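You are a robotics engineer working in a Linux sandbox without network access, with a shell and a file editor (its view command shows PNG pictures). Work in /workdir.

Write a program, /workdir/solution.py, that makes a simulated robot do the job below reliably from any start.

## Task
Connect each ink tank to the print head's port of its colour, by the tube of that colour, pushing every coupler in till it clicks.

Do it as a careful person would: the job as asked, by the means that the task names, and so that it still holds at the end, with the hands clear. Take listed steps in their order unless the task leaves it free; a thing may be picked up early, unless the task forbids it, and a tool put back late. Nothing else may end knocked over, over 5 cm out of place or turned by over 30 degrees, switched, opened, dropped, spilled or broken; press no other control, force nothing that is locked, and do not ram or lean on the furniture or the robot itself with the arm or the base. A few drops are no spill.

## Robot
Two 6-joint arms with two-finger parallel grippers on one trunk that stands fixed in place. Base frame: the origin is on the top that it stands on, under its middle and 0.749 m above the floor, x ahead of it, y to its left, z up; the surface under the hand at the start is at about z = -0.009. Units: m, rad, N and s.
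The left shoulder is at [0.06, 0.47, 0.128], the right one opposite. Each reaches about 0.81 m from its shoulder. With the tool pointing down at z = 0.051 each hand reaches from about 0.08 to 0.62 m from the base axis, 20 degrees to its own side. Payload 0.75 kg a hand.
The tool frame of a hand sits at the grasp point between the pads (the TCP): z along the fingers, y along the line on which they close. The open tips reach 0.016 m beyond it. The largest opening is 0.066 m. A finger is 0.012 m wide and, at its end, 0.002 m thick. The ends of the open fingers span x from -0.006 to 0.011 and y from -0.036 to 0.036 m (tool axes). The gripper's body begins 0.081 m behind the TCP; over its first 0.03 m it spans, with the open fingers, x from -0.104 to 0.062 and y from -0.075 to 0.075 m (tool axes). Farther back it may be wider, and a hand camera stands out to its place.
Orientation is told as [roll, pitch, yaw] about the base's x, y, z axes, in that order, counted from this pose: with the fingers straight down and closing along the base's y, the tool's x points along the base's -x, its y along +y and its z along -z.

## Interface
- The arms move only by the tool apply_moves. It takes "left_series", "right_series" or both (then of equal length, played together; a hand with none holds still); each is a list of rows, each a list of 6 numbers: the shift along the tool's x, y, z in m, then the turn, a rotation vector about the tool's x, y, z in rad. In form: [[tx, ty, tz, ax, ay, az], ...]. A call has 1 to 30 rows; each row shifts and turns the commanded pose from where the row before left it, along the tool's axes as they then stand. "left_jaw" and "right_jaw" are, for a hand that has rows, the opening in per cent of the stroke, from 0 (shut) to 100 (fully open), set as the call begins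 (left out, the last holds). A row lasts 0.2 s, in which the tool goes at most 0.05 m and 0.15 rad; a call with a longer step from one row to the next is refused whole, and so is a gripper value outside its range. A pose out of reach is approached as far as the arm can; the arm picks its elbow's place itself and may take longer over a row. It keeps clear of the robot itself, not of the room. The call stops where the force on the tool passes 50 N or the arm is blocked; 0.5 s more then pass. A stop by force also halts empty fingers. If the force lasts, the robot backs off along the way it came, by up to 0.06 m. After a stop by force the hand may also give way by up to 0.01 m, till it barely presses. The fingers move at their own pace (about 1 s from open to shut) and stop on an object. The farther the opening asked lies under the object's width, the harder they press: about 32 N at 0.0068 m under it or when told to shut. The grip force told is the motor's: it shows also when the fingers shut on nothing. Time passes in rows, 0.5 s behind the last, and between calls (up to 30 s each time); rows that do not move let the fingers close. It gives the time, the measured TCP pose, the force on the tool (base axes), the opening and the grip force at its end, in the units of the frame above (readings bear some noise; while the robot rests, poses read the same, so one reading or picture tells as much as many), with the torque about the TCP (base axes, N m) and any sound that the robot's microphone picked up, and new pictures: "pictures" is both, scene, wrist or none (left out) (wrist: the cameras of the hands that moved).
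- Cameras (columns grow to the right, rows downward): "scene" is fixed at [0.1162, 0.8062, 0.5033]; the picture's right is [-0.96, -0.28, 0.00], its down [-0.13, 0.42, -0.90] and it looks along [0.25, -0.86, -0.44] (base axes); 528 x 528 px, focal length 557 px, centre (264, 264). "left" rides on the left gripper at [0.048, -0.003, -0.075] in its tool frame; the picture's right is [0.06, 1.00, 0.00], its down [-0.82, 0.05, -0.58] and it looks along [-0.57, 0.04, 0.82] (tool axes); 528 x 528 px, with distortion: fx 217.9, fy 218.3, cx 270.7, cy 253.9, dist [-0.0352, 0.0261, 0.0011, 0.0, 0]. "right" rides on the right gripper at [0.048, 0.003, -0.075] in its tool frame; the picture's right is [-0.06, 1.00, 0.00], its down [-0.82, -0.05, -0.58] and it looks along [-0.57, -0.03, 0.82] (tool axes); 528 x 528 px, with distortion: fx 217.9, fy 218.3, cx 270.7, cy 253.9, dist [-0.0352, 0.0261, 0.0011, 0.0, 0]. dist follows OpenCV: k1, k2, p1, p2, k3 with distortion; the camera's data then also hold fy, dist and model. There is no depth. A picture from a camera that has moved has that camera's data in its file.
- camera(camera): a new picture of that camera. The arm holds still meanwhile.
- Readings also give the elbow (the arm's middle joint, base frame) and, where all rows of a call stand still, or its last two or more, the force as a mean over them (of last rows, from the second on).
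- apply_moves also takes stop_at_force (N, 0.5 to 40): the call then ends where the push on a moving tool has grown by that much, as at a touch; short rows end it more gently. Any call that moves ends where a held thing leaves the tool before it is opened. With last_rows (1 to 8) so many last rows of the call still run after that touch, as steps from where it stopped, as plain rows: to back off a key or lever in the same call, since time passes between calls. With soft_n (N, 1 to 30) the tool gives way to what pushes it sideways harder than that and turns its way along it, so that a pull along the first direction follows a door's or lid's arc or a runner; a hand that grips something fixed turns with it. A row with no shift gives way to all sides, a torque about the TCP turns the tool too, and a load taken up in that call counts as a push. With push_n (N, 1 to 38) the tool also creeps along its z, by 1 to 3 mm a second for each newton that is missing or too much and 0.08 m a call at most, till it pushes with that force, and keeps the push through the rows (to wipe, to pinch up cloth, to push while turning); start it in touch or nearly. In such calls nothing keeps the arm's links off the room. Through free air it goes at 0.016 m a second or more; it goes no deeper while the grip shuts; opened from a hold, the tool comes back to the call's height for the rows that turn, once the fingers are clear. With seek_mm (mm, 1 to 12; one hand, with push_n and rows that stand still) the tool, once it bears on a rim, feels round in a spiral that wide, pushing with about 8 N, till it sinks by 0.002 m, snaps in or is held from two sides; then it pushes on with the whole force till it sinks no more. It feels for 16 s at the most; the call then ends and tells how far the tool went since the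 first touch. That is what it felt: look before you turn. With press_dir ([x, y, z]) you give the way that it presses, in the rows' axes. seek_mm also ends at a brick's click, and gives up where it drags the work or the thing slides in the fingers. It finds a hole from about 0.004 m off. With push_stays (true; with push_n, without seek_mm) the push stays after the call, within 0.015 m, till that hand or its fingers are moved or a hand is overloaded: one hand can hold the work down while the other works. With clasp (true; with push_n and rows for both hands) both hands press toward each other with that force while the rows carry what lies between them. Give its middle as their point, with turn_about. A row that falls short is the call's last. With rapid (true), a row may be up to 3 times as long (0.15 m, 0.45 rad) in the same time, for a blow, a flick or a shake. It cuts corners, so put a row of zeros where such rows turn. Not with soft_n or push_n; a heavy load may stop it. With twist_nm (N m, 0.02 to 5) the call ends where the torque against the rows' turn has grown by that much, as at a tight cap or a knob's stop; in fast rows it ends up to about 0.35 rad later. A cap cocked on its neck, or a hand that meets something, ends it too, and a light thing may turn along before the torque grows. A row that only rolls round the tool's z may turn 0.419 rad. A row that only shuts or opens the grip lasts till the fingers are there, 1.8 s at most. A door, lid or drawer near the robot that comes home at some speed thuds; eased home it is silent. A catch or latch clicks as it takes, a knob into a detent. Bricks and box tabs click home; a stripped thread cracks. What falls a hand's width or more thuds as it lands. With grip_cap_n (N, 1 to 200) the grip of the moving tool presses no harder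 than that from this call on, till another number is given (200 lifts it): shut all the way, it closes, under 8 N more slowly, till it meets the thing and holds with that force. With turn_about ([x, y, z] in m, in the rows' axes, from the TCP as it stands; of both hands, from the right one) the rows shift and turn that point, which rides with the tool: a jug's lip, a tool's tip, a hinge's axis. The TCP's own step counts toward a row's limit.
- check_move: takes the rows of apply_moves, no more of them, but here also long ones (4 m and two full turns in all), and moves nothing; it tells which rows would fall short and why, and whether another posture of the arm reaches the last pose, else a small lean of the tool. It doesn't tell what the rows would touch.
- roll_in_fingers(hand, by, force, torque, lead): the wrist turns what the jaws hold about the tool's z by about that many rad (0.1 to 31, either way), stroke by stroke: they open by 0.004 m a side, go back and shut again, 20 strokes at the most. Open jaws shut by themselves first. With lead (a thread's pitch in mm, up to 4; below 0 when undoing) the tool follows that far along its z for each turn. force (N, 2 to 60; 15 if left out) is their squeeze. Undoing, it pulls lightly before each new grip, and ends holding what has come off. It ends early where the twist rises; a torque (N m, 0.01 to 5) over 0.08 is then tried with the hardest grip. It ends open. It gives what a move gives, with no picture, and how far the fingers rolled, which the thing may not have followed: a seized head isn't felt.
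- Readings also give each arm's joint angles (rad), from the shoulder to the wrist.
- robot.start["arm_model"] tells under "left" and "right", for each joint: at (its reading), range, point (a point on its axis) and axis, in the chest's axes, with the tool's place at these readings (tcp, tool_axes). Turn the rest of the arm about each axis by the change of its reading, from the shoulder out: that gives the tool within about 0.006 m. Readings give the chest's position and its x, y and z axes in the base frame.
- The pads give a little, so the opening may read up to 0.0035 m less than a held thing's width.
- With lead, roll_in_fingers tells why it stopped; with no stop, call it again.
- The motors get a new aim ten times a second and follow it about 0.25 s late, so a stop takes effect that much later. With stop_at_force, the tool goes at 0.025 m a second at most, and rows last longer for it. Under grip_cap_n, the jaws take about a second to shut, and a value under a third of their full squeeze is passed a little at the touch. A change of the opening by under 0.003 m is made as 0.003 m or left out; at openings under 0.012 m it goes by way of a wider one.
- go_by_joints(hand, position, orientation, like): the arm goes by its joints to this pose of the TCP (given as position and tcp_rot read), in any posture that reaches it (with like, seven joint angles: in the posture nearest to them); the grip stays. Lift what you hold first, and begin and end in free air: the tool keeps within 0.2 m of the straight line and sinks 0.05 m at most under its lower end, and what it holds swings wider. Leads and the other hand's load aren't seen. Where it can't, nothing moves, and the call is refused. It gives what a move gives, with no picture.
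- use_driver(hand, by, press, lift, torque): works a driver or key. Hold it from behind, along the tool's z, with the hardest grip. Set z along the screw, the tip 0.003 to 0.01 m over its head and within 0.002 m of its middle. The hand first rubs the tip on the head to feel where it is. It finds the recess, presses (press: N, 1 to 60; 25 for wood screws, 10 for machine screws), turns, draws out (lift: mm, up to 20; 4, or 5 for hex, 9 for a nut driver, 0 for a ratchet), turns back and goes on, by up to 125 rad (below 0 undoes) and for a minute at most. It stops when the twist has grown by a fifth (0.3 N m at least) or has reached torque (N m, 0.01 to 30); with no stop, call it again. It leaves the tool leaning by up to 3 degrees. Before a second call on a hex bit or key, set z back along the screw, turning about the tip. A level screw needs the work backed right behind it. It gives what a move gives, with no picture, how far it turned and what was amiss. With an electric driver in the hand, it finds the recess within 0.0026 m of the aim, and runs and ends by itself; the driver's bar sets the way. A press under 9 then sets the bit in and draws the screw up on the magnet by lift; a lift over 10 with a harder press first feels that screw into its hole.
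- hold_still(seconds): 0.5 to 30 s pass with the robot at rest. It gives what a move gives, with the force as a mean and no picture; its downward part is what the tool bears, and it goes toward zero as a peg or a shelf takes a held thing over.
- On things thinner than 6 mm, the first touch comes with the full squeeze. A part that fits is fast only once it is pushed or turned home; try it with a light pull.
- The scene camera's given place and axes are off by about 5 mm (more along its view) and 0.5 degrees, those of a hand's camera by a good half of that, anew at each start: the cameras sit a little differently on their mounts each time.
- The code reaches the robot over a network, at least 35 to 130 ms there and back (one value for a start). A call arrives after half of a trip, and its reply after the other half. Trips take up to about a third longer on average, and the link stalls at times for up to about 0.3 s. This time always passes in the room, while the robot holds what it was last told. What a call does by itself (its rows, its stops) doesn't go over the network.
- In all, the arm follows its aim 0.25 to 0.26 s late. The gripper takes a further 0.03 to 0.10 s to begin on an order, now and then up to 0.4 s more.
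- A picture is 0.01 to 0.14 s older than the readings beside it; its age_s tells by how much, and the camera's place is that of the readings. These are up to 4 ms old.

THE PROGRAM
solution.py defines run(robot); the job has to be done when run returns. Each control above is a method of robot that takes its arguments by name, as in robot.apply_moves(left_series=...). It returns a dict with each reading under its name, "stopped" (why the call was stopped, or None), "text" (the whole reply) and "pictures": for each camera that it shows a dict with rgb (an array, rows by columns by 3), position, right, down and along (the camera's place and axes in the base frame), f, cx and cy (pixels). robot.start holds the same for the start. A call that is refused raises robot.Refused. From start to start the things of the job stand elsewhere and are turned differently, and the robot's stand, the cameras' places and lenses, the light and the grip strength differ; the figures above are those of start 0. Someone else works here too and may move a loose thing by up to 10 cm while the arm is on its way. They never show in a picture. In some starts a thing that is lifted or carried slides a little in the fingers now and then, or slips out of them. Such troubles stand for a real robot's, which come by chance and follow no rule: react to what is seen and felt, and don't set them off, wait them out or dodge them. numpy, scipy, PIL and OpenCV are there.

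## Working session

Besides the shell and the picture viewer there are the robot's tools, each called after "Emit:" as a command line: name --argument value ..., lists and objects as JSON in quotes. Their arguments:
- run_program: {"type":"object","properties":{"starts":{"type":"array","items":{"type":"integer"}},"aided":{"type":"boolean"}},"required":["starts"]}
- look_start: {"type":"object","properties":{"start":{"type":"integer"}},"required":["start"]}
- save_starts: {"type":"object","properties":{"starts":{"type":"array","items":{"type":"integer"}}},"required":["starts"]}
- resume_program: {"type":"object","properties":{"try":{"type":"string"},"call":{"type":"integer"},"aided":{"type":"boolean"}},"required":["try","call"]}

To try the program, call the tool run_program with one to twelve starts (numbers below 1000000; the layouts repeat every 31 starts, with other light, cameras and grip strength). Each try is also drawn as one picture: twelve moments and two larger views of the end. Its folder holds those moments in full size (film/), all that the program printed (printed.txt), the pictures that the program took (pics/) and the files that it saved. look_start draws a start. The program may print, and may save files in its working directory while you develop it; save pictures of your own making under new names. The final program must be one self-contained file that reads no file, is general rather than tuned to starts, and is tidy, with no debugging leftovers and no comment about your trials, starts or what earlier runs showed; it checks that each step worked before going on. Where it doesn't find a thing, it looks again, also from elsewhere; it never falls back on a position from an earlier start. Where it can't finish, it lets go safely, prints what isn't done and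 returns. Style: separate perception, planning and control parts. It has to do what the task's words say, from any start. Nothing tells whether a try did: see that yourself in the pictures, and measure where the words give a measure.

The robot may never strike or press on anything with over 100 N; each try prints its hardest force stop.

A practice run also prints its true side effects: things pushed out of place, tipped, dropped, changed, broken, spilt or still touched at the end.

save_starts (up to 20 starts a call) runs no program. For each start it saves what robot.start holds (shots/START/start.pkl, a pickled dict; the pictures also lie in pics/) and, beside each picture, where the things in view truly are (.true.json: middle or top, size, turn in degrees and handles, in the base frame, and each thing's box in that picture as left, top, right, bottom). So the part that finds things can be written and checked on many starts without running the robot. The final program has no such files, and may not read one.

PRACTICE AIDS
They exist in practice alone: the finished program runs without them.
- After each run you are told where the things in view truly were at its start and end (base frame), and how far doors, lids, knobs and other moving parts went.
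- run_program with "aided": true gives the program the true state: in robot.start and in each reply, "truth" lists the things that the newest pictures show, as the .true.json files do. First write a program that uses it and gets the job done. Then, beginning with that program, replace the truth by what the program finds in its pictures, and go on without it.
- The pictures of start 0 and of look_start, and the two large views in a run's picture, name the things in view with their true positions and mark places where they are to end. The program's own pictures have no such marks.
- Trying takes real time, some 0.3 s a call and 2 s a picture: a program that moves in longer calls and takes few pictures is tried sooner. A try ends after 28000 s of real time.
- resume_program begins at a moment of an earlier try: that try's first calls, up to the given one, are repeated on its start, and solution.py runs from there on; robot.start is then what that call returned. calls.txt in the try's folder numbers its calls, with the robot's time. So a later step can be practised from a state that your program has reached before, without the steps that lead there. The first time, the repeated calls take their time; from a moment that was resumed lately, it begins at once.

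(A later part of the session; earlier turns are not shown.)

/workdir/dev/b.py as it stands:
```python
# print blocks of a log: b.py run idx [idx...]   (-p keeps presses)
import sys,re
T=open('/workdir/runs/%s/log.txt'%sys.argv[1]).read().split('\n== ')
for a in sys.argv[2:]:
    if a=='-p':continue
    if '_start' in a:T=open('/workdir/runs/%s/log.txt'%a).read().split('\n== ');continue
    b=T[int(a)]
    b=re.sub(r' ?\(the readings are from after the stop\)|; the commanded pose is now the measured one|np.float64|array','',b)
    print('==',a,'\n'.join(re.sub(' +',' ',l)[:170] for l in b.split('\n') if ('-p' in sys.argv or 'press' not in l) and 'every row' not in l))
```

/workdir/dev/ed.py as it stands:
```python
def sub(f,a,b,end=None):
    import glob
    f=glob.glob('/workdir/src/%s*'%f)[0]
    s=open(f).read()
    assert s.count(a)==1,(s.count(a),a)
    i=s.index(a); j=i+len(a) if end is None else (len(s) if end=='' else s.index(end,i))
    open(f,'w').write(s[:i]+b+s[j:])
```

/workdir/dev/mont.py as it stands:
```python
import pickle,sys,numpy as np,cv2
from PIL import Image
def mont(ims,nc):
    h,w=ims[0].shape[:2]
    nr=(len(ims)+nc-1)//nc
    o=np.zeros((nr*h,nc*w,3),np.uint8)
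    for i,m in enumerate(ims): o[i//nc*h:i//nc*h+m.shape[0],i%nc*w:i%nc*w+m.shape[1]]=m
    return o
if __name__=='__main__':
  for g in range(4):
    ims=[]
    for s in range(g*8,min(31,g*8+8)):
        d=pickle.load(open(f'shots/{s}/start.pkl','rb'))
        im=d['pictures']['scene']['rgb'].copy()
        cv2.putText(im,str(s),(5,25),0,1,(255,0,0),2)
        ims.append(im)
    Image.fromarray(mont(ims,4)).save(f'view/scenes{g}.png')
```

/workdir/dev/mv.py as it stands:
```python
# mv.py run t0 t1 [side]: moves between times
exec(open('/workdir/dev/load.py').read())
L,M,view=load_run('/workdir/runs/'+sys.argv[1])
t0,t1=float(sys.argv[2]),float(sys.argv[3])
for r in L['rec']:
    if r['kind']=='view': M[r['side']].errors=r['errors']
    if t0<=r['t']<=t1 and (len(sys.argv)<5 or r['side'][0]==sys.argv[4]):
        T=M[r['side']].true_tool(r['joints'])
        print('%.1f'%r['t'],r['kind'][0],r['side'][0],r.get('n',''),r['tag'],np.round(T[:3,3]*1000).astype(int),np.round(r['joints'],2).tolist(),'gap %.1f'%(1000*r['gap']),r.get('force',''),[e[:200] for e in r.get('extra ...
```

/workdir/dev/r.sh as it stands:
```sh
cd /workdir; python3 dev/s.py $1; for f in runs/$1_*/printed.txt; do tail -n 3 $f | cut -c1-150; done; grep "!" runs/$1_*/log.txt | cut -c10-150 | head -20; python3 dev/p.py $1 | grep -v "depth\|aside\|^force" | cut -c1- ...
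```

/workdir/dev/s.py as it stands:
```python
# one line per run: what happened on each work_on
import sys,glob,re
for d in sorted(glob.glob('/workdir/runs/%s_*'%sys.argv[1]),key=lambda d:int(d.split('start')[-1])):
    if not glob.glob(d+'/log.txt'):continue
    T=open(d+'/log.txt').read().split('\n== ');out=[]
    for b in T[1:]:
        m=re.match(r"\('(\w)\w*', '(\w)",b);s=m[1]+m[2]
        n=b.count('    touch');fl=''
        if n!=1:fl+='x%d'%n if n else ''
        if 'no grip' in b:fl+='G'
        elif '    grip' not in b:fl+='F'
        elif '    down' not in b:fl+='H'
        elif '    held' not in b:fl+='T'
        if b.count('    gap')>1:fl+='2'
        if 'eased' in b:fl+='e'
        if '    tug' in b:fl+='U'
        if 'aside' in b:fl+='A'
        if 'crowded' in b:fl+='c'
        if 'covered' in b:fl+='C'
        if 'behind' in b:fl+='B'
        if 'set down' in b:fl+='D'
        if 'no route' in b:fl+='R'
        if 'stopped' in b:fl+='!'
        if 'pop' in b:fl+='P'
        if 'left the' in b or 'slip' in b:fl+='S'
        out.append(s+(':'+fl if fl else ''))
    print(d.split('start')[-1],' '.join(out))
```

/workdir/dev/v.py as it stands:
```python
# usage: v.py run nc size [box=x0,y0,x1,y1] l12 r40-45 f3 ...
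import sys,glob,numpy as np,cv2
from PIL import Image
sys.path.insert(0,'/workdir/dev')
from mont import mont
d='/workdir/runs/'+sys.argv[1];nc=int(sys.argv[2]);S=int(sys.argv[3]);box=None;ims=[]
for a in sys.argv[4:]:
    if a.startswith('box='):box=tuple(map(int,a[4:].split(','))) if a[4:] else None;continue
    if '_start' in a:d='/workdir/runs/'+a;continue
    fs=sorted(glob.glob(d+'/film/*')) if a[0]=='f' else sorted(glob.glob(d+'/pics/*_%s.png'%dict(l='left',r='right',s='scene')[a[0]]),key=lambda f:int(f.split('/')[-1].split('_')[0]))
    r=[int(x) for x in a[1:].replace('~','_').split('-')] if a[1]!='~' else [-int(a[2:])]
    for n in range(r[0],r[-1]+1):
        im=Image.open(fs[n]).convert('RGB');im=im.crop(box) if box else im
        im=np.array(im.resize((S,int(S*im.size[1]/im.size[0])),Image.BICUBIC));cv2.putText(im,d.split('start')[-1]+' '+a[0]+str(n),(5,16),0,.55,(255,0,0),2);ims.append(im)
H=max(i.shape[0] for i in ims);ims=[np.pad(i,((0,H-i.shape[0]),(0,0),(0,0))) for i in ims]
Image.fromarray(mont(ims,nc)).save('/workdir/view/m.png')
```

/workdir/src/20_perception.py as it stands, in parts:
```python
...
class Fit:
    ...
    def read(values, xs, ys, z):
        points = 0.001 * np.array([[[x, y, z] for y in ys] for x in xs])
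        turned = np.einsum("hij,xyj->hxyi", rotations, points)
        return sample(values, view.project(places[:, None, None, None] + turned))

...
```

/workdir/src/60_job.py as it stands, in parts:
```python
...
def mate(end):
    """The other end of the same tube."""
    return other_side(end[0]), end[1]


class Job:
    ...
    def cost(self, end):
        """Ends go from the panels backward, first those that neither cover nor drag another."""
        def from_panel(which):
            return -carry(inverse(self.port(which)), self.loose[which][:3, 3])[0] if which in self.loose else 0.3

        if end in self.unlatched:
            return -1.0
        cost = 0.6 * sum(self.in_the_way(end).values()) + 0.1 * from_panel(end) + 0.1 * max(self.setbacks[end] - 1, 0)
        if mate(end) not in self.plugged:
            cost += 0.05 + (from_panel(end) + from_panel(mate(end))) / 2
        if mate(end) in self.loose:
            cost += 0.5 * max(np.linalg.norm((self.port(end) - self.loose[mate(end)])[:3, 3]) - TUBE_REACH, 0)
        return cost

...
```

```bash
cd /workdir && python3 dev/b.py 026_start168 8 9 10 11 12 13 | cut -c1-150; python3 dev/mv.py 026_start168 386 440 l | cut -c1-120; python3 dev/b.py 026_start169 6 | cut -c1-150;  python3 dev/mv.py 026_start169 358 370 r | cut -c1-120; ls runs/026_start168/film
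```

```text
== 8 ('left', 'cyan') t 374 views 20 30
 saw lb(224,159,0,49|0.88) lm(247,286,0,80|1.08)
 saw lb(223,159,0,48|0.98) lc(244,115,0,98|1.06) lm(247,286,0,81|1.16)
 grip 20.0 0.0 False clear 83.0
 saw lc(244,118,0,97|1.21) lm(247,284,0,79|0.82)
 down [ 0.1 -0.9 -1.1] [ 0.1 0.1 -0. ] [ 1.5 -2.5 3.5]
 down [ 1.1 0.7 -0.3] [-0.2 0.1 0. ] [ 0.6 -2.4 2.6]
 gap 3.9 26.0
 held [-0.5 -0.1 2.4] [-1.9 -8. 0.8] 0.84 0.34 35.1
 depth [ 1.6 -0.1 8.1]
 ! 401.9 left plug ['stopped in row 24 (left hand): the force on the tool passed its limit at 50 N']
 set down (([269.9, 215.9, 11.9]), (80.0))
== 9 ('left', 'cyan') t 411 views 24 30
 saw lb(221,160,0,51|1.15) lc(272,203,0,77|1.11) lm(237,286,0,90|1.12)
 grip 20.0 0.0 False clear 44.7
 saw lc(270,205,7,77|1.16)
 down [-0.8 -0.7 -1.1] [ 0.4 0.1 -0.3] [ 1.2 -0.7 2.8]
 down [-0.1 0.3 1.4] [-0.1 -0.2 -0.1] [-0.2 -0.2 2.9]
 gap 2.1 25.6
 held [-1.4 -0.1 1.3] [-0.2 -1.9 0.5] 0.88 0.32 15.0
 depth [ 3.4 -0.1 7.2]
 ! 434.1 left plug ['heard: pop']
 held [-3.3 -0.2 1. ] [ 0.6 -9.2 2.8] 1.00 0.33 3.4
 set down (([297.5, 278.5, 12.3]), (80.0))
 seat yellow [ 0.1 -0.5 0. ] [-1.5 -1.1 -1.1] 1.00 0.43 59
 seat yellow [0.5 0.3 0.1] [-1. 0.5 0.7] 0.64 0.37 38
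 seat magenta [-4. 0.6 0. ] [9.5 1.7 2.5] 0.20 0.51 12
 seat cyan [0.2 0.7 0. ] [ 7.1 -0.6 -0.4] 0.93 0.39 56
 seat magenta [ 1.2 8.5 -0. ] [-11.6 -3.7 9.2] 0.35 0.50 20
 seat magenta [-5.7 0.1 -0.1] [-33.1 -0.2 0.7] 0.29 0.41 17
== 10 ('right', 'magenta') t 471 views 29 33
 seat magenta [ 4.3 -0.2 -0.1] [44.9 0.7 1.8] 0.17 0.38 10
== 11 ('left', 'cyan') t 475 views 29 34
 saw lb(221,161,0,50|0.45) lc(295,281,0,62|1.16) lm(243,296,0,88|1.15)
 grip 20.0 0.0 False clear 34.1
 saw lc(295,281,0,64|1.25) lm(243,297,0,88|1.01)
 down [ 0.7 -0.4 -1. ] [-0.2 0.2 -0. ] [ 0.4 -1.6 2.3]
 down [-0.6 0.4 1.1] [ 0.2 -0.1 -0.1] [ 0. -1.9 6.8]
 gap -0.5 25.7
 held [-0.8 0.3 0.1] [-0.4 -0.4 0.2] 0.98 0.28 0.0
 depth [4.2 0.3 9.2]
 held [-1.2 0.1 -0.2] [-0.2 2. 0.2] 0.97 0.25 0.0
 disc [-0. -0.1 0.1] [ 0. -0. -0.] 13 1.00 0.14 [0. 0. 0.]
 near [-6.6 -0. 0. ]
 touch [-0.3 0.4 -0.5]
== 12 ('left', 'magenta') t 522 views 33 34
 saw lm(244,296,0,88|1.15)
 grip 20.0 0.0 False clear 56.9
 saw lm(244,296,0,88|1.25)
 down [ 0.2 -0.2 0.1] [0. 0.1 0.2] [ 1. -1.8 3.6]
 down [-0.5 0.3 0.1] [-0. 0.1 -0. ] [ 1.4 -1. 4.8]
 gap -0.5 26.2
 held [-0.7 0.3 0.2] [-0.3 -5. 0.3] 1.00 0.37 0.0
 depth [3.8 0.3 9.8]
 held [-1.5 0.1 0.7] [-0.3 -3.5 0.5] 0.97 0.31 0.0
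 disc [-0. -0.2 -0.2] [-0. -0. 0.] 14 1.00 0.14 [0. 0. 0.]
 near [-5.8 1.4 -0.8]
 touch [ 0.2 -0. -0.1]
== 13 ('right', 'magenta') t 563 views 37 34
 saw lb(222,159,0,49|0.20) rb(149,-289,0,-39|1.11) rm(327,-160,0,-54|1.12)
 saw rm(326,-159,0,-56|1.16)
 grip 20.0 0.0 False clear 28.0
 saw rm(326,-159,0,-55|1.22)
 down [-1.4 -0.4 1.2] [ 0. -0. -0.2] [-0.4 1.1 2.8]
 down [-0.6 -0. 0.7] [0. 0.1 0.1] [0.7 2.8 4.7]
 gap -0.5 26.3
 held [ 0.2 0.2 -0.3] [-0.6 -1.9 0.4] 0.97 0.39 0.0
 depth [ 3. 0.2 10.5]
 held [-0.4 0.3 0.6] [-0.4 -2.7 0. ] 0.93 0.39 0.0
 disc [-0. -0.3 -0. ] [-0. -0. 0.] 13 1.00 0.16 [0. 0. 0.]
 near [-5.1 -0.3 0.9]
 touch [-0.7 1.4 -1.6]
 held [-0.6 0.3 0.5] [-0.4 -1.8 0.1] 1.00 0.34 0.0
 disc [-0. -0.2 0.3] [ 0. 0. -0.] 19 1.00 0.06 [-1.3 0. 0.9]
 near [-6. 1. 0.8]
 touch [-0.1 -1.4 -0.5]
389.5 m l  hover [246 115  60] [1.13, 0.48, 1.51, -0.11, 1.51, 2.91] gap 23.6 [0.6 0.  2.9] []
389.5 v l 23 hover [246 115  60] [1.13, 0.48, 1.51, -0.11, 1.51, 2.91] gap 23.6  []
391.2 m l  take [245 117  37] [1.13, 0.51, 1.55, -0.11, 1.45, 2.91] gap 23.6 [ 0.5 -2.7  2.5] []
392.3 m l  take [245 117  28] [1.13, 0.52, 1.56, -0.11, 1.42, 2.91] gap 23.6 [ 1.5 -2.5  3.5] []
393.5 m l  take [244 116  19] [1.13, 0.53, 1.57, -0.11, 1.4, 2.91] gap 23.6 [ 0.6 -2.4  2.6] []
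394.4 m l  take [244 117  19] [1.13, 0.53, 1.57, -0.11, 1.4, 2.91] gap 18.4 [ 1.2 -1.8  2.7] []
396.0 m l  take [244 116  56] [1.13, 0.48, 1.52, -0.11, 1.5, 2.9] gap 18.4 [-0.4  1.1 -4.6] []
396.0 v l 24 take [244 116  56] [1.13, 0.48, 1.52, -0.11, 1.5, 2.9] gap 18.4  []
401.9 m l  plug [337 223 103] [0.8, -0.03, 2.08, -0.22, 0.85, 1.21] gap 14.0 [-1.6 -5.7 -3.6] ['stopped in row 24 (left 
406.1 m l  down [272 219  38] [0.95, 0.21, 1.99, -0.17, 1.14, 2.43] gap 14.0 [ 4.2 -9.4  2.9] []
407.5 m l  down [271 216  20] [0.95, 0.25, 2.01, -0.16, 1.08, 2.45] gap 14.0 [ 3.7 -7.4  5. ] []
409.7 m l  down [270 215  20] [0.95, 0.25, 2.01, -0.16, 1.08, 2.46] gap 28.0 [ 0.8 -0.5 -0.5] []
411.3 m l  down [269 220  54] [0.95, 0.18, 1.97, -0.15, 1.21, 2.42] gap 28.0 [-1.1  1.5 -5.1] []
416.0 m l  find [275 221 161] [0.89, -0.1, 1.93, -0.08, 1.29, 0.95] gap 66.0 [ 3.8 -5.   1.3] []
416.0 v l 25 find [275 221 161] [0.89, -0.1, 1.93, -0.08, 1.29, 0.95] gap 66.0  []
417.8 m l  hover [275 221 161] [0.89, -0.1, 1.93, -0.08, 1.29, 0.94] gap 23.6 [ 2.8 -4.7  0.5] []
422.7 m l  hover [274 203  61] [1.03, 0.25, 1.87, -0.27, 1.3, 2.51] gap 23.6 [ 1.3 -2.3  3.8] []
422.7 v l 26 hover [274 203  61] [1.03, 0.25, 1.87, -0.27, 1.3, 2.51] gap 23.6  []
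424.1 m l  take [270 203  45] [1.03, 0.28, 1.89, -0.25, 1.27, 2.53] gap 23.6 [ 0.8 -0.4  3.2] []
425.3 m l  take [271 204  35] [1.03, 0.29, 1.91, -0.27, 1.23, 2.55] gap 23.6 [ 1.2 -0.7  2.8] []
426.4 m l  take [270 204  26] [1.03, 0.31, 1.92, -0.26, 1.21, 2.55] gap 23.6 [-0.2 -0.2  2.9] []
427.4 m l  take [270 204  25] [1.03, 0.31, 1.92, -0.26, 1.21, 2.55] gap 16.6 [0.  0.3 2.3] []
428.9 m l  take [270 204  62] [1.03, 0.25, 1.87, -0.25, 1.32, 2.52] gap 16.6 [-1.1  0.4 -5.9] []
428.9 v l 27 take [270 204  62] [1.03, 0.25, 1.87, -0.25, 1.32, 2.52] gap 16.6  []
434.1 m l  plug [354 296  57] [0.65, -0.04, 2.27, -0.35, 0.67, 0.95] gap 14.8 [ 0.1 -2.7  3.6] ['heard: pop']
434.1 v l 28 plug [354 296  57] [0.65, -0.04, 2.27, -0.35, 0.67, 0.95] gap 14.8  []
439.2 m l  down [299 280  42] [0.83, 0.15, 2.09, -0.3, 1.14, 2.4] gap 14.6 [ 1.9 -1.4  3.3] []
== 6 ('right', 'yellow') t 338 views 22 26
 saw ry(430,-222,0,-51|1.03)
 grip 20.0 33.0 False clear 6.7
 saw ry(431,-222,0,-53|1.15)
 down [-1.4 -0.5 -0.9] [ 0. -0.3 0.1] [-4.8 -3.5 1.6]
 down [ 0.2 1.5 -0. ] [-0.2 -0.2 -0. ] [-7.3 -4.4 6.2]
 down [-0.8 0.8 -2. ] [ 0.1 -0.1 0.3] [-13. -6.5 10.6]
 gap 4.1 32.6
 ! 366.6 right take ['stopped in row 3 (right hand): the force on the tool passed its limit at 50 N']
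 held [-0.7 -0.5 -2.8] [-0.4 0.8 1.1] 0.85 0.51 9.7
 depth [ 6.5 -0.5 19.4]
 set down (([ 305.5, -197. , 5.5]), (-80.0))
358.8 m r  take [ 413 -232   37] [0.8, 0.21, 2.18, -1.13, 0.5, 2.7] gap 28.8 [-3.9 -3.4  1.6] []
359.8 m r  take [ 414 -233   37] [0.8, 0.21, 2.18, -1.13, 0.5, 2.7] gap 28.8 [-2.9 -3.3  0.6] []
361.1 m r  take [ 418 -232   29] [0.8, 0.24, 2.17, -1.17, 0.5, 2.75] gap 28.8 [-4.8 -3.5  1.6] []
362.4 m r  take [ 422 -227   23] [0.8, 0.27, 2.15, -1.19, 0.49, 2.77] gap 29.2 [-7.3 -4.4  6.2] []
363.4 m r  take [ 422 -227   22] [0.79, 0.27, 2.15, -1.18, 0.49, 2.76] gap 20.0 [-4.6 -3.7  1.6] []
364.4 m r  take [ 423 -227   20] [0.79, 0.28, 2.15, -1.19, 0.49, 2.78] gap 20.3 [-13.   -6.5  10.6] []
365.5 m r  take [ 423 -227   20] [0.79, 0.28, 2.15, -1.19, 0.49, 2.77] gap 18.5 [-21.7 -13.2  15.6] []
366.6 m r  take [ 421 -229   24] [0.79, 0.27, 2.15, -1.18, 0.49, 2.76] gap 15.7 [-7.7 -3.4  4. ] ['stopped in row 3 (rig
366.6 v r 29 take [ 421 -229   24] [0.79, 0.27, 2.15, -1.18, 0.49, 2.76] gap 15.7  []
00_0s.png
01_26s.png
02_65s.png
03_90s.png
04_143s.png
05_184s.png
06_243s.png
07_303s.png
08_382s.png
09_480s.png
10_635s.png
11_764s.png
```

```bash
cd /workdir && python3 dev/v.py 026_start168 4 330 l21 l23 l24 l25 l26 l27 l28 r31 f0 f6 f8 f9
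```

```text
(no output)
```

View /workdir/view/m.png

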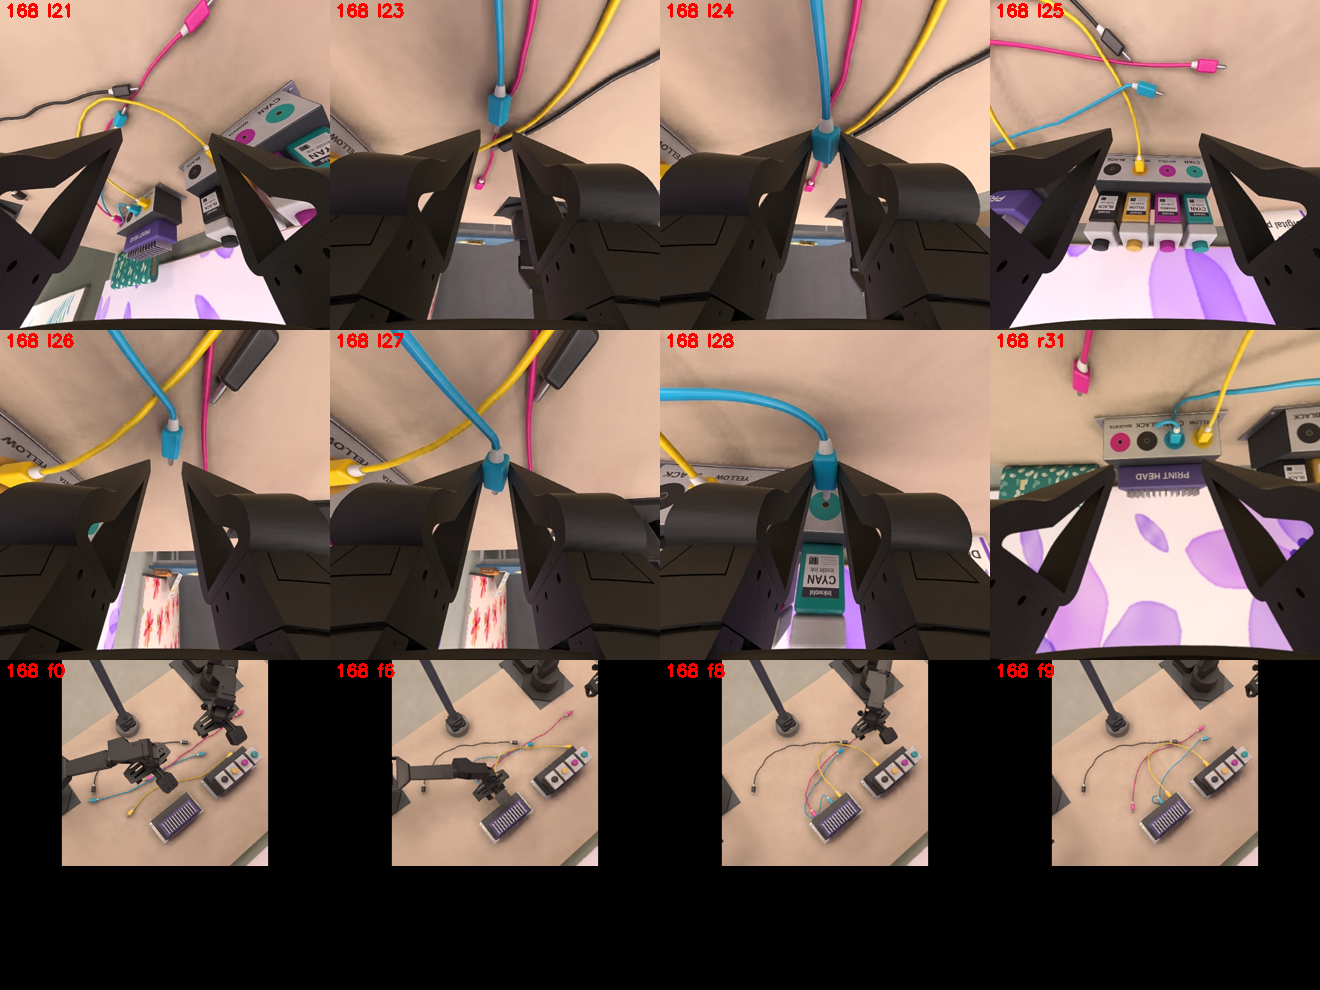

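```bash
cd /workdir && python3 dev/v.py 026_start168 4 330 r20 r22 r26 r30; python3 dev/b.py 026_start172 4 5 -p | grep -v "press 0\|near\|down \|saw" | cut -c1-120
```

```text
== 4 ('right', 'yellow') t 296 views 17 20
 grip 32.0 0.0 False clear 10.8
 gap -0.4 33.1
 held [ 1.1 0. -1.1] [ 0.8 -0.1 0.3] 0.97 0.40 0.0
 depth [ 2.6 0. 11.6]
 held [ 1.8 0.2 -2.2] [ 0.5 -1.8 0. ] 0.83 0.40 0.0
 disc [ 0. -0.3 0.5] [28. 0. -0.] 14 1.00 0.12 [0. 0. 0.]
 touch [1.2 0.2 0.8]
 press 7 [0.9 1. 0.1] [-0.6 0.1 0.1] [16. -3. -3.] 1
 held [ 1.4 0.2 -2.3] [ 0.8 -0.8 -0.1] 0.88 0.36 0.0
 disc [ 0. -0.2 0.4] [28. -0. 0.] 15 1.00 0.07 [ 1.1 0. -0.8]
 touch [-0.2 0.2 0.1]
 press 7 [-0.1 0.6 -0.3] [-0.3 0.2 -0. ] [21. 4. -4.] 1
 held [ 0.9 0.3 -2.4] [ 0.8 0.8 -0.1] 0.90 0.38 0.0
 disc [ 0. -0.2 0.6] [28. -0. 0.] 16 1.00 0.12 [ 0.6 0. -0.4]
 touch [-0.5 -2.4 -0.2]
 press 7 [ 0.9 -0.7 -0.8] [ 0.1 -0.3 0.8] [14. -1. 2.] 1
 held [ 0.9 0.2 -2.8] [ 0.9 2.3 -0.3] 0.88 0.35 0.0
 disc [ 0. -0.2 0.5] [24. 0. -0.] 14 1.00 0.14 [ 1.3 0. -0.9]
 touch [-1. 0.7 -1.2]
 press 7 [-0.9 1.2 -1.8] [-0.1 0. -0.1] [21. -0. -8.] 1
 held [ 1.6 0.2 -2.1] [ 0.6 -2.4 0.1] 0.88 0.41 0.0
 disc [-0. -0.2 0.5] [28. -0. -0.] 14 1.00 0.12 [-0.5 0. 0.4]
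 touch [-0. -0.2 0.6]
 press 7 [ 1.2 -0.5 0.3] [-0.2 -0.1 0. ] [25. 11. -8.] 1
== 5 ('right', 'yellow') t 391 views 17 28
 grip 32.0 0.0 False clear 48.1
 gap -0.7 32.5
 held [ 3.3 0.1 -2.4] [ 1. -0.3 -0.1] 1.00 0.38 0.0
 depth [ 1.9 0.1 13.8]
 held [ 2. 0.2 -3.3] [ 0.6 5.7 -0.9] 0.80 0.33 0.0
 disc [ 0. -0.2 1.3] [24. -0. 0.] 15 1.00 0.13 [0. 0. 0.]
 touch [ 0.6 0.4 -0.8]
 press 7 [ 0.4 1.9 -2. ] [-0.3 0.5 0.2] [24. 7. -5.] 1
 held [ 2.1 0.4 -1.8] [ 0.2 -0.2 0.3] 0.76 0.30 0.0
 disc [-0. -0.4 0.5] [28. 0. -0.] 14 1.00 0.08 [ 0.4 0. -0.3]
 touch [ 0.7 -0. 0. ]
 press 7 [ 4.3 0.8 -1.6] [-0.6 -0.3 1. ] [14. 4. 1.] 1
 press 9 [ 9.9 0.8 -1.5] [-0.6 -0.9 1.2] [16. 3. 2.] 1
 press 11 [12.7 1. -1.8] [-0.6 -0.7 0.9] [24. 3. -2.] 2
```

View /workdir/view/m.png

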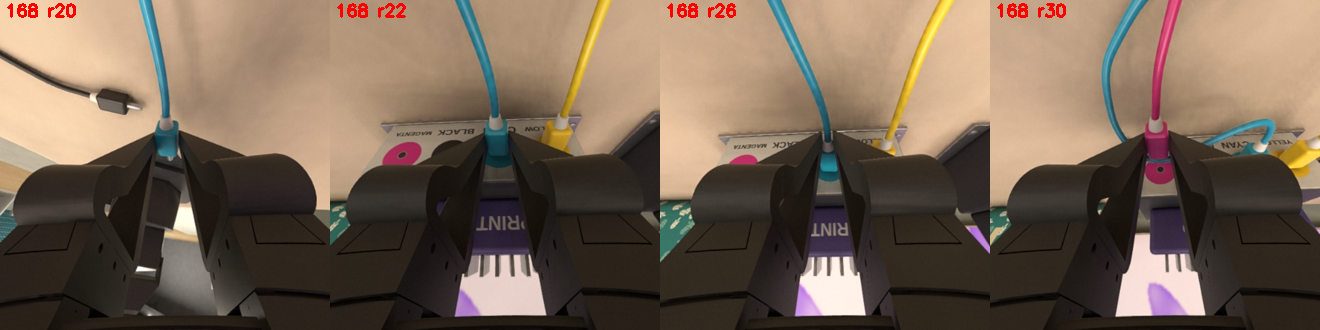

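```bash
cd /workdir && cat > /tmp/e.py <<'EOF'
exec(open('/workdir/dev/ed.py').read())
sub('60','''            cost += 0.05 + (from_panel(end) + from_panel(mate(end))) / 2
''','''            # Tubes that hang by one end lie in slack loops, which the next one may catch.
            begun = sum(mate(other) not in self.plugged for other in self.plugged)
            cost += 0.05 + (from_panel(end) + from_panel(mate(end))) / 2 + max(begun - 1, 0)
''')
EOF
python3 /tmp/e.py && python3 dev/build.py
```

```text
1923 lines
```

Emit:
run_program --starts '[199,230,261,186,187,188,200,216]'

```text
start 199: the program ran to its end; ended at 682 s after 394 calls; force stops 0; side effects: none; picture: runs/027_start199/film.png
truly, at the start (base frame, m): magenta ink tube middle [0.266, 0.198, 0.004]; magenta coupler middle [0.264, 0.462, 0.007], turned 81.0 degrees; magenta coupler middle [0.259, -0.066, 0.007], turned 84.0 degrees; black ink tube middle [0.115, -0.062, 0.003]; black coupler middle [0.226, 0.164, 0.007], turned 34.0 degrees; black coupler middle [0.156, -0.288, 0.007], turned -97.0 degrees; cyan ink tube middle [0.26, -0.066, 0.006]; cyan coupler middle [0.313, 0.189, 0.008], turned 159.0 degrees; cyan coupler middle [0.193, -0.317, 0.008], turned -24.0 degrees; yellow ink tube middle [0.351, 0.037, 0.003]; yellow coupler middle [0.392, 0.29, 0.007], turned 104.0 degrees; yellow coupler middle [0.334, -0.212, 0.007], turned -167.0 degrees
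truly, at the end (base frame, m): magenta ink tube middle [0.322, 0.047, 0.031]; magenta coupler middle [0.392, 0.25, 0.047], turned -88.0 degrees; magenta coupler middle [0.403, -0.139, 0.047], turned 92.0 degrees; black ink tube middle [0.272, 0.021, 0.023]; black coupler middle [0.395, 0.147, 0.047], turned 144.0 degrees; black coupler middle [0.403, -0.097, 0.047], turned 81.0 degrees; cyan ink tube middle [0.295, 0.109, 0.029]; cyan coupler middle [0.39, 0.303, 0.047], turned -88.0 degrees; cyan coupler middle [0.4, -0.054, 0.047], turned -110.0 degrees; yellow ink tube middle [0.269, 0.085, 0.017]; yellow coupler middle [0.392, 0.199, 0.046], turned 48.0 degrees; yellow coupler middle [0.4, -0.011, 0.047], turned 141.0 degrees; leaf print fabric bolt middle [0.661, -0.435, 0.072], turned 63.0 degrees; table sign middle [0.638, 0.605, 0.048], turned -74.0 degrees

start 230: the program ran to its end; ended at 608 s after 333 calls; force stops 0; side effects: none; picture: runs/027_start230/film.png
truly, at the start (base frame, m): magenta ink tube middle [0.266, 0.198, 0.004]; magenta coupler middle [0.264, 0.462, 0.007], turned 49.0 degrees; magenta coupler middle [0.259, -0.066, 0.007], turned -154.0 degrees; black ink tube middle [0.115, -0.062, 0.003]; black coupler middle [0.226, 0.164, 0.007], turned 37.0 degrees; black coupler middle [0.155, -0.289, 0.007], turned -99.0 degrees; cyan ink tube middle [0.26, -0.064, 0.006]; cyan coupler middle [0.312, 0.191, 0.007], turned 157.0 degrees; cyan coupler middle [0.192, -0.314, 0.007], turned -15.0 degrees; yellow ink tube middle [0.352, 0.036, 0.003]; yellow coupler middle [0.392, 0.29, 0.007], turned 107.0 degrees; yellow coupler middle [0.333, -0.215, 0.007], turned 172.0 degrees
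truly, at the end (base frame, m): magenta ink tube middle [0.309, 0.053, 0.031]; magenta coupler middle [0.392, 0.25, 0.047], turned 92.0 degrees; magenta coupler middle [0.404, -0.139, 0.047], turned 92.0 degrees; black ink tube middle [0.271, 0.021, 0.025]; black coupler middle [0.395, 0.146, 0.047], turned 25.0 degrees; black coupler middle [0.402, -0.097, 0.047], turned 60.0 degrees; cyan ink tube middle [0.292, 0.118, 0.027]; cyan coupler middle [0.39, 0.302, 0.047], turned 1.0 degrees; cyan coupler middle [0.401, -0.054, 0.047], turned 131.0 degrees; yellow ink tube middle [0.268, 0.085, 0.017]; yellow coupler middle [0.393, 0.199, 0.047], turned -12.0 degrees; yellow coupler middle [0.399, -0.011, 0.046], turned 158.0 degrees; leaf print fabric bolt middle [0.661, -0.435, 0.072], turned 31.0 degrees; table sign middle [0.638, 0.605, 0.048], turned -74.0 degrees

start 261: the program ran to its end; ended at 535 s after 294 calls; force stops 0; side effects: none; picture: runs/027_start261/film.png
truly, at the start (base frame, m): magenta ink tube middle [0.266, 0.197, 0.004]; magenta coupler middle [0.264, 0.461, 0.007], turned 82.0 degrees; magenta coupler middle [0.26, -0.066, 0.007], turned 76.0 degrees; black ink tube middle [0.115, -0.062, 0.003]; black coupler middle [0.226, 0.164, 0.007], turned 34.0 degrees; black coupler middle [0.156, -0.288, 0.007], turned -97.0 degrees; cyan ink tube middle [0.26, -0.065, 0.006]; cyan coupler middle [0.314, 0.188, 0.009], turned 159.0 degrees; cyan coupler middle [0.194, -0.317, 0.009], turned -22.0 degrees; yellow ink tube middle [0.35, 0.037, 0.003]; yellow coupler middle [0.392, 0.29, 0.007], turned 104.0 degrees; yellow coupler middle [0.335, -0.21, 0.007], turned -160.0 degrees
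truly, at the end (base frame, m): magenta ink tube middle [0.306, 0.052, 0.031]; magenta coupler middle [0.391, 0.25, 0.047], turned 69.0 degrees; magenta coupler middle [0.404, -0.139, 0.047], turned 65.0 degrees; black ink tube middle [0.272, 0.02, 0.024]; black coupler middle [0.395, 0.147, 0.047], turned 173.0 degrees; black coupler middle [0.402, -0.097, 0.047], turned 54.0 degrees; cyan ink tube middle [0.305, 0.102, 0.03]; cyan coupler middle [0.39, 0.302, 0.047], turned -87.0 degrees; cyan coupler middle [0.401, -0.054, 0.046], turned -159.0 degrees; yellow ink tube middle [0.268, 0.094, 0.018]; yellow coupler middle [0.392, 0.199, 0.047], turned 51.0 degrees; yellow coupler middle [0.4, -0.011, 0.047], turned 165.0 degrees; leaf print fabric bolt middle [0.661, -0.435, 0.072], turned 41.0 degrees; table sign middle [0.639, 0.605, 0.048], turned -74.0 degrees

start 186: the program ran to its end; ended at 562 s after 277 calls; force stops 0; side effects: none; picture: runs/027_start186/film.png
truly, at the start (base frame, m): magenta ink tube middle [0.119, 0.102, -0.006]; magenta coupler middle [0.232, 0.337, -0.001], turned 15.0 degrees; magenta coupler middle [0.099, -0.145, -0.001], turned 114.0 degrees; black ink tube middle [0.247, 0.002, -0.006]; black coupler middle [0.247, 0.262, -0.001], turned -59.0 degrees; black coupler middle [0.223, -0.259, -0.001], turned 67.0 degrees; cyan ink tube middle [0.263, 0.117, -0.004]; cyan coupler middle [0.37, 0.35, -0.001], turned 51.0 degrees; cyan coupler middle [0.289, -0.116, -0.001], turned -46.0 degrees; yellow ink tube middle [0.403, 0.053, -0.006]; yellow coupler middle [0.38, 0.306, -0.001], turned -11.0 degrees; yellow coupler middle [0.331, -0.195, -0.001], turned 65.0 degrees
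truly, at the end (base frame, m): magenta ink tube middle [0.352, 0.084, 0.027]; magenta coupler middle [0.457, 0.275, 0.04], turned 0.0 degrees; magenta coupler middle [0.429, -0.117, 0.04], turned 106.0 degrees; black ink tube middle [0.314, 0.044, 0.014]; black coupler middle [0.45, 0.167, 0.04], turned -12.0 degrees; black coupler middle [0.432, -0.073, 0.04], turned 140.0 degrees; cyan ink tube middle [0.346, 0.155, 0.02]; cyan coupler middle [0.461, 0.329, 0.04], turned 59.0 degrees; cyan coupler middle [0.435, -0.029, 0.041], turned -44.0 degrees; yellow ink tube middle [0.316, 0.12, 0.011]; yellow coupler middle [0.453, 0.221, 0.04], turned 41.0 degrees; yellow coupler middle [0.438, 0.015, 0.04], turned -104.0 degrees; leaf print fabric bolt middle [0.657, -0.436, 0.018], turned -7.0 degrees

start 187: the program ran to its end; ended at 530 s after 280 calls; force stops 0; side effects: none; picture: runs/027_start187/film.png
truly, at the start (base frame, m): magenta ink tube middle [0.132, 0.096, 0.002]; magenta coupler middle [0.16, 0.354, 0.007], turned 91.0 degrees; magenta coupler middle [0.096, -0.163, 0.007], turned 100.0 degrees; black ink tube middle [0.231, 0.143, 0.002]; black coupler middle [0.229, 0.399, 0.007], turned 112.0 degrees; black coupler middle [0.198, -0.115, 0.007], turned -149.0 degrees; cyan ink tube middle [0.295, 0.076, 0.002]; cyan coupler middle [0.358, 0.312, 0.007], turned 72.0 degrees; cyan coupler middle [0.373, -0.155, 0.007], turned -52.0 degrees; yellow ink tube middle [0.413, -0.03, 0.002]; yellow coupler middle [0.362, 0.227, 0.007], turned -170.0 degrees; yellow coupler middle [0.424, -0.291, 0.007], turned 84.0 degrees
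truly, at the end (base frame, m): magenta ink tube middle [0.331, 0.075, 0.034]; magenta coupler middle [0.428, 0.27, 0.047], turned -19.0 degrees; magenta coupler middle [0.416, -0.121, 0.047], turned 10.0 degrees; black ink tube middle [0.295, 0.049, 0.021]; black coupler middle [0.425, 0.165, 0.047], turned 13.0 degrees; black coupler middle [0.418, -0.078, 0.047], turned 3.0 degrees; cyan ink tube middle [0.326, 0.154, 0.02]; cyan coupler middle [0.431, 0.323, 0.047], turned 145.0 degrees; cyan coupler middle [0.419, -0.035, 0.047], turned 109.0 degrees; yellow ink tube middle [0.299, 0.098, 0.02]; yellow coupler middle [0.427, 0.217, 0.047], turned -30.0 degrees; yellow coupler middle [0.42, 0.008, 0.047], turned -98.0 degrees; leaf print fabric bolt middle [0.655, -0.432, 0.023], turned -5.0 degrees

start 188: the program ran to its end; ended at 549 s after 279 calls; force stops 0; side effects: none; picture: runs/027_start188/film.png
truly, at the start (base frame, m): magenta ink tube middle [0.133, -0.019, 0.002]; magenta coupler middle [0.213, 0.226, 0.006], turned -33.0 degrees; magenta coupler middle [0.102, -0.267, 0.006], turned 138.0 degrees; black ink tube middle [0.111, 0.026, 0.002]; black coupler middle [0.12, 0.284, 0.006], turned 96.0 degrees; black coupler middle [0.206, -0.201, 0.006], turned 23.0 degrees; cyan ink tube middle [0.296, 0.075, 0.001]; cyan coupler middle [0.255, 0.336, 0.006], turned 93.0 degrees; cyan coupler middle [0.316, -0.187, 0.006], turned 13.0 degrees; yellow ink tube middle [0.347, 0.131, 0.001]; yellow coupler middle [0.303, 0.392, 0.006], turned 87.0 degrees; yellow coupler middle [0.392, -0.13, 0.006], turned 98.0 degrees
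truly, at the end (base frame, m): magenta ink tube middle [0.304, 0.054, 0.034]; magenta coupler middle [0.378, 0.258, 0.047], turned 120.0 degrees; magenta coupler middle [0.412, -0.134, 0.047], turned 139.0 degrees; black ink tube middle [0.272, 0.017, 0.02]; black coupler middle [0.388, 0.15, 0.047], turned 80.0 degrees; black coupler middle [0.409, -0.09, 0.047], turned 146.0 degrees; cyan ink tube middle [0.29, 0.121, 0.019]; cyan coupler middle [0.374, 0.312, 0.047], turned 103.0 degrees; cyan coupler middle [0.405, -0.046, 0.047], turned -175.0 degrees; yellow ink tube middle [0.263, 0.086, 0.02]; yellow coupler middle [0.383, 0.204, 0.047], turned 23.0 degrees; yellow coupler middle [0.401, -0.002, 0.047], turned 137.0 degrees; table sign middle [0.608, 0.625, 0.046], turned -71.0 degrees; leaf print fabric bolt middle [0.688, -0.412, 0.023], turned 2.0 degrees

start 200: the program ran to its end; ended at 633 s after 362 calls; force stops 0; side effects: none; picture: runs/027_start200/film.png
truly, at the start (base frame, m): magenta ink tube middle [0.141, -0.132, -0.003]; magenta coupler middle [0.031, 0.099, 0.001], turned -174.0 degrees; magenta coupler middle [0.282, -0.326, 0.002], turned -74.0 degrees; black ink tube middle [0.17, -0.041, -0.003]; black coupler middle [0.185, 0.207, 0.001], turned -40.0 degrees; black coupler middle [0.23, -0.296, 0.001], turned -82.0 degrees; cyan ink tube middle [0.334, -0.087, -0.003]; cyan coupler middle [0.286, 0.169, 0.002], turned -78.0 degrees; cyan coupler middle [0.309, -0.343, 0.001], turned 33.0 degrees; yellow ink tube middle [0.336, 0.037, -0.003]; yellow coupler middle [0.225, 0.272, 0.001], turned -90.0 degrees; yellow coupler middle [0.408, -0.21, 0.001], turned 60.0 degrees
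truly, at the end (base frame, m): magenta ink tube middle [0.302, 0.0, 0.028]; magenta coupler middle [0.367, 0.211, 0.041], turned 155.0 degrees; magenta coupler middle [0.412, -0.175, 0.041], turned 81.0 degrees; black ink tube middle [0.271, -0.033, 0.014]; black coupler middle [0.38, 0.109, 0.04], turned 51.0 degrees; black coupler middle [0.408, -0.133, 0.041], turned -47.0 degrees; cyan ink tube middle [0.286, 0.062, 0.016]; cyan coupler middle [0.363, 0.262, 0.041], turned -90.0 degrees; cyan coupler middle [0.403, -0.091, 0.04], turned -148.0 degrees; yellow ink tube middle [0.285, 0.022, 0.019]; yellow coupler middle [0.374, 0.161, 0.04], turned -84.0 degrees; yellow coupler middle [0.398, -0.05, 0.041], turned 30.0 degrees; table sign middle [0.584, 0.585, 0.045], turned -70.0 degrees

start 216: the program ran to its end; ended at 707 s after 368 calls; force stops 0; side effects: none; picture: runs/027_start216/film.png
truly, at the start (base frame, m): magenta ink tube middle [0.116, -0.013, 0.001]; magenta coupler middle [0.09, 0.242, 0.005], turned 91.0 degrees; magenta coupler middle [0.029, -0.244, 0.005], turned 22.0 degrees; black ink tube middle [0.173, 0.135, 0.002]; black coupler middle [0.154, 0.378, 0.005], turned 135.0 degrees; black coupler middle [0.098, -0.11, 0.005], turned -138.0 degrees; cyan ink tube middle [0.319, 0.159, 0.001]; cyan coupler middle [0.38, 0.41, 0.005], turned 36.0 degrees; cyan coupler middle [0.328, -0.102, 0.005], turned 91.0 degrees; yellow ink tube middle [0.295, -0.014, 0.001]; yellow coupler middle [0.282, 0.247, 0.005], turned 103.0 degrees; yellow coupler middle [0.371, -0.243, 0.005], turned 59.0 degrees
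truly, at the end (base frame, m): magenta ink tube middle [0.259, 0.084, 0.032]; magenta coupler middle [0.373, 0.268, 0.045], turned -168.0 degrees; magenta coupler middle [0.329, -0.118, 0.045], turned 98.0 degrees; black ink tube middle [0.222, 0.056, 0.019]; black coupler middle [0.361, 0.166, 0.045], turned 159.0 degrees; black coupler middle [0.334, -0.076, 0.045], turned 111.0 degrees; cyan ink tube middle [0.269, 0.148, 0.021]; cyan coupler middle [0.379, 0.32, 0.045], turned 102.0 degrees; cyan coupler middle [0.338, -0.034, 0.044], turned 148.0 degrees; yellow ink tube middle [0.237, 0.087, 0.018]; yellow coupler middle [0.367, 0.217, 0.044], turned -3.0 degrees; yellow coupler middle [0.343, 0.008, 0.045], turned 132.0 degrees; leaf print fabric bolt middle [0.54, -0.449, 0.021], turned -10.0 degrees; table sign middle [0.669, 0.583, 0.049], turned -83.0 degrees
```

```bash
cd /workdir; bash dev/r.sh 027
```

```text
186 ly ry lc rc rb lb rm lm
187 ry ly rc lc lb:e rb lm:e rm
188 ry ly rc lc rb lb rm:e lm
199 ry rc ly:AD ly ly:FB lc lm:x2 rm:cD rm:cD rm rm:FB rm:FB rb lb
200 ry:D ry:x2 rc lc:x2c ly:D ly lb:x3 rb rm lm:D lm
216 rc:D ry ly:e lc rc lb:H lb:H rb lb:D lb rm:eD rm lm
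230 ry rc ly:AcD ly:D ly lc lm rm:cD rm rb lb
261 ry rc ly:AcD ly lc lm rm:c rb lb
start230/log.txt:   ! 442.0 right down ['heard: thud']
62 7
touch ok [[-0.6 0.1 0.6 0.9 1.5]
 [-1.1 -0.2 0. 0.4 1.1]
 [-0.9 -0.7 -0.3 0.1 0.4]]
touch miss [-0.9 -0.1 -1.4] [ 0.3 -0.1 0.1] [-0.2 0.2 -0.1] [1. 1. 0.5] [-0.2 0.5 -0.4]
027_start199 4 29.0 7:4.9/-1.4/12 9:7.8/-1.5/20 11:9.5/-1.6/25 13:10.2/-1.6/30 15:12.0/-1.7/37
027_start199 10 28.9 7:1.9/-1.9/13 9:3.7/-2.1/17 11:4.9/-2.1/23 13:6.2/-1.9/31 15:6.3/-1.9/35 17:7.2/-1.8/42
```

```bash
cd /workdir && python3 dev/b.py 027_start230 8 9 | cut -c1-150; python3 dev/mv.py 027_start230 430 452 r | cut -c1-120; python3 dev/b.py 027_start199 8 9 | cut -c1-150; python3 dev/b.py 027_start199 11 12 -p | cut -c1-150;  python3 dev/b.py 026_start168 3 4 -p | cut -c1-150; python3 dev/b.py 027_start216 7 8 | cut -c1-150
```

```text
== 8 ('right', 'magenta') t 400 views 31 21
 saw rm(262,8,0,-85|0.78)
 grip 14.0 0.0 False clear 54.9
 saw rm(262,-3,0,-86|0.55)
 crowded
 down [-0.8 1.6 0.2] [-0.1 -0.1 0.4] [1.2 2.6 3.4]
 down [-0.8 1.1 -0.8] [-0.5 0.1 0.2] [2.7 3.7 5.4]
 gap -0.6 32.7
 held [-3.3 0.2 6.4] [ 0.9 -9.6 -0.8] 0.95 0.37 0.0
 depth [2.3 0.2 4.8]
 set down (([237.1, -41.6, 14.1]), (-60.0))
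 ! 442.0 right down ['heard: thud']
== 9 ('right', 'magenta') t 442 views 31 24
 saw lb(218,161,0,50|0.58) rm(245,-57,0,-100|1.18)
 grip 20.0 -10.0 False clear 32.3
 saw rm(246,-58,0,-101|1.23)
 down [ 0.1 -0.1 0.2] [ 0.5 -0.2 0.1] [0.8 0.9 2.4]
 down [1.2 0.5 0.7] [ 0.4 -0. 0.3] [1.6 2.4 7.1]
 gap -0.6 33.0
 held [0.1 0.3 0.2] [ 0.1 -1.5 -0.4] 1.00 0.43 0.0
 depth [ 1.7 0.3 11.4]
 held [-0.8 0.3 1.6] [-0.2 -2.7 -0.7] 0.90 0.34 0.0
 disc [ 0. -0.2 -0.1] [-0. 0. 0.] 15 1.00 0.17 [0. 0. 0.]
 near [-6.2 -0.5 -0.2]
 touch [ 0.1 0.6 -0.5]
431.1 m r  take [260  -3  51] [1.21, 0.8, 0.94, -0.06, 1.61, 2.79] gap 13.9 [-0.3 -1.8 -4.9] []
431.1 v r 24 take [260  -3  51] [1.21, 0.8, 0.94, -0.06, 1.61, 2.79] gap 13.9  []
434.6 m r  down [240 -43  45] [1.19, 0.5, 1.48, -0.01, 1.19, 2.31] gap 13.9 [1.1 1.8 2. ] []
436.2 m r  down [238 -44  20] [1.19, 0.54, 1.51, -0.01, 1.12, 2.32] gap 13.9 [0.9 2.  3.2] []
437.1 m r  down [237 -45  17] [1.2, 0.54, 1.51, -0.02, 1.12, 2.33] gap 28.1 [-0.8 -3.5  1.6] []
438.7 m r  down [235 -46  52] [1.2, 0.49, 1.47, -0.01, 1.22, 2.32] gap 28.1 [ 0.   0.  -4.4] []
442.0 m r  down [263   1  64] [1.2, 0.8, 0.9, -0.06, 1.63, 2.78] gap 28.1 [1.7 2.6 3.1] ['heard: thud']
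448.6 m r  find [243 -23 138] [1.17, 0.48, 1.19, 0.06, 1.48, 0.32] gap 66.0 [ 4.9 11.8  1.7] []
== 8 ('right', 'magenta') t 408 views 32 21
 saw rm(273,-31,0,-76|1.03)
 grip 20.0 0.0 False clear 45.6
 saw rm(274,-34,0,-76|0.74)
 crowded
 down [-1.5 -0.2 -2.7] [0.1 0.2 0. ] [0.3 3.4 2.5]
 down [-0.6 0.1 -1.6] [0. 0.3 0. ] [-2.4 -9.3 1.5]
 down [-0.4 0.9 0.4] [-0.3 0.2 0.2] [0.5 3. 4.6]
 gap 0.2 28.6
 held [-1.4 -0.3 1.4] [ 0.8 -10.2 -2.3] 0.86 0.53 2.6
 depth [ 3.8 -0.3 8.1]
 held [-2. 0.1 2. ] [ 2.1 -10.3 -1.9] 0.88 0.46 2.6
 set down (([248.8, -56.2, 10.8]), (-60.0))
== 9 ('right', 'magenta') t 457 views 32 25
 saw lb(212,165,0,58|0.72)
 saw lb(212,166,0,58|1.01) rm(304,-34,0,9|1.02)
 grip 20.0 0.0 False clear 51.5
 saw rm(298,-39,18,11|0.75)
 crowded
 down [-1.3 0.5 -2.4] [-0.1 -0.2 -0.1] [0.6 0.6 2.7]
 down [-0.6 0.4 -0.2] [-0.2 -0.3 -0. ] [1.5 1. 3.6]
 gap -0.1 29.5
 held [-10.2 0.1 3.1] [-2.1 3.6 1.1] 0.66 0.41 0.9
 depth [11.4 0.1 4. ]
 set down (([254.1, -59.8, 12.5]), (-60.0))
== 11 ('right', 'magenta') t 535 views 32 34
 seat magenta [-4.1 -0.2 0. ] [-0.6 -2.3 0. ] 1.00 0.43 58
 behind 0.0
 press 7 [ 2.1 1.9 -2.9] [ 0. 0.5 -0.9] [22. 3. -5.] 2
 press 0.0 [ 1.9 2.8 -3.3] [-0. 0. -0.5] [-2. -3. -3.] 2
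== 12 ('right', 'magenta') t 550 views 32 36
 seat magenta [-3.5 1. 0.5] [ 7.4 -2.4 -0.1] 0.90 0.42 53
 behind 0.0
 press 7 [7.7 0.7 1.7] [-0.4 -0.5 0.3] [15. 3. -0.] 2
 press 9 [10.7 -0.7 2.4] [-0.8 -0.7 0.6] [20. 2. 1.] 3
 press 0.0 [10.5 -0.4 1.5] [-0.2 -0.3 0.2] [-1. -1. 1.] 3
== 3 ('right', 'cyan') t 224 views 13 22
 seat cyan [-2.7 -0.6 0. ] [ 2.3 0.2 -0. ] 0.90 0.34 54
 behind 0.0
 press 7 [ 1.7 2.9 -4. ] [-0. 0.3 -0.4] [22. 12. -1.] 1
 press 0.0 [ 1.8 3.4 -5.1] [ 0.1 -0. -0.2] [ 0. 0. -1.] 1
== 4 ('right', 'cyan') t 239 views 13 24
 seat cyan [-3.5 0.6 -0.3] [ 2.9 -1.9 -1.8] 0.95 0.38 55
 behind 0.0
 press 7 [ 7.3 -0.1 1.2] [-0.8 -0.6 0.2] [16. 8. -0.] 1
 press 9 [ 9.3 -0.4 1.9] [-1. -0.5 0.6] [21. 6. -0.] 1
 press 11 [12.5 -0.7 2.1] [-1.1 -0.7 0.8] [26. 5. 1.] 2
 press 0.0 [12.2 -0.2 1.1] [-0.5 -0. 0.4] [-0. -0. -2.] 2
== 7 ('left', 'black') t 382 views 24 24
 saw lb(154,374,0,117|0.92) lm(90,240,0,101|0.31)
 grip 26.0 10.0 False clear 19.0
 saw 
== 8 ('right', 'black') t 397 views 26 24
 saw lm(89,241,0,97|0.73) rb(96,-107,0,-95|1.11)
 grip 20.0 -18.0 False clear 33.9
 saw rb(95,-110,0,-95|1.02)
 down [-0.1 -0.1 0.1] [-0.2 0.3 0.1] [0.4 1.8 3.2]
 down [-0. -0.2 -1.3] [-0.1 0.2 0.2] [ 2.1 -0.6 7.9]
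 gap 2.5 27.3
 held [-0.9 0.1 4.3] [-0.9 0.5 -0.2] 0.66 0.24 0.7
 depth [ 3.4 0.1 11.2]
 held [-0.5 0.1 3.7] [-0.8 1.1 -0.6] 0.64 0.29 0.7
 disc [0. 0.2 0.1] [ 0. 0. -0.] 14 1.00 0.14 [0. 0. 0.]
 near [-5.5 0.4 -0.6]
 touch [ 0.9 0.2 -0.5]
```

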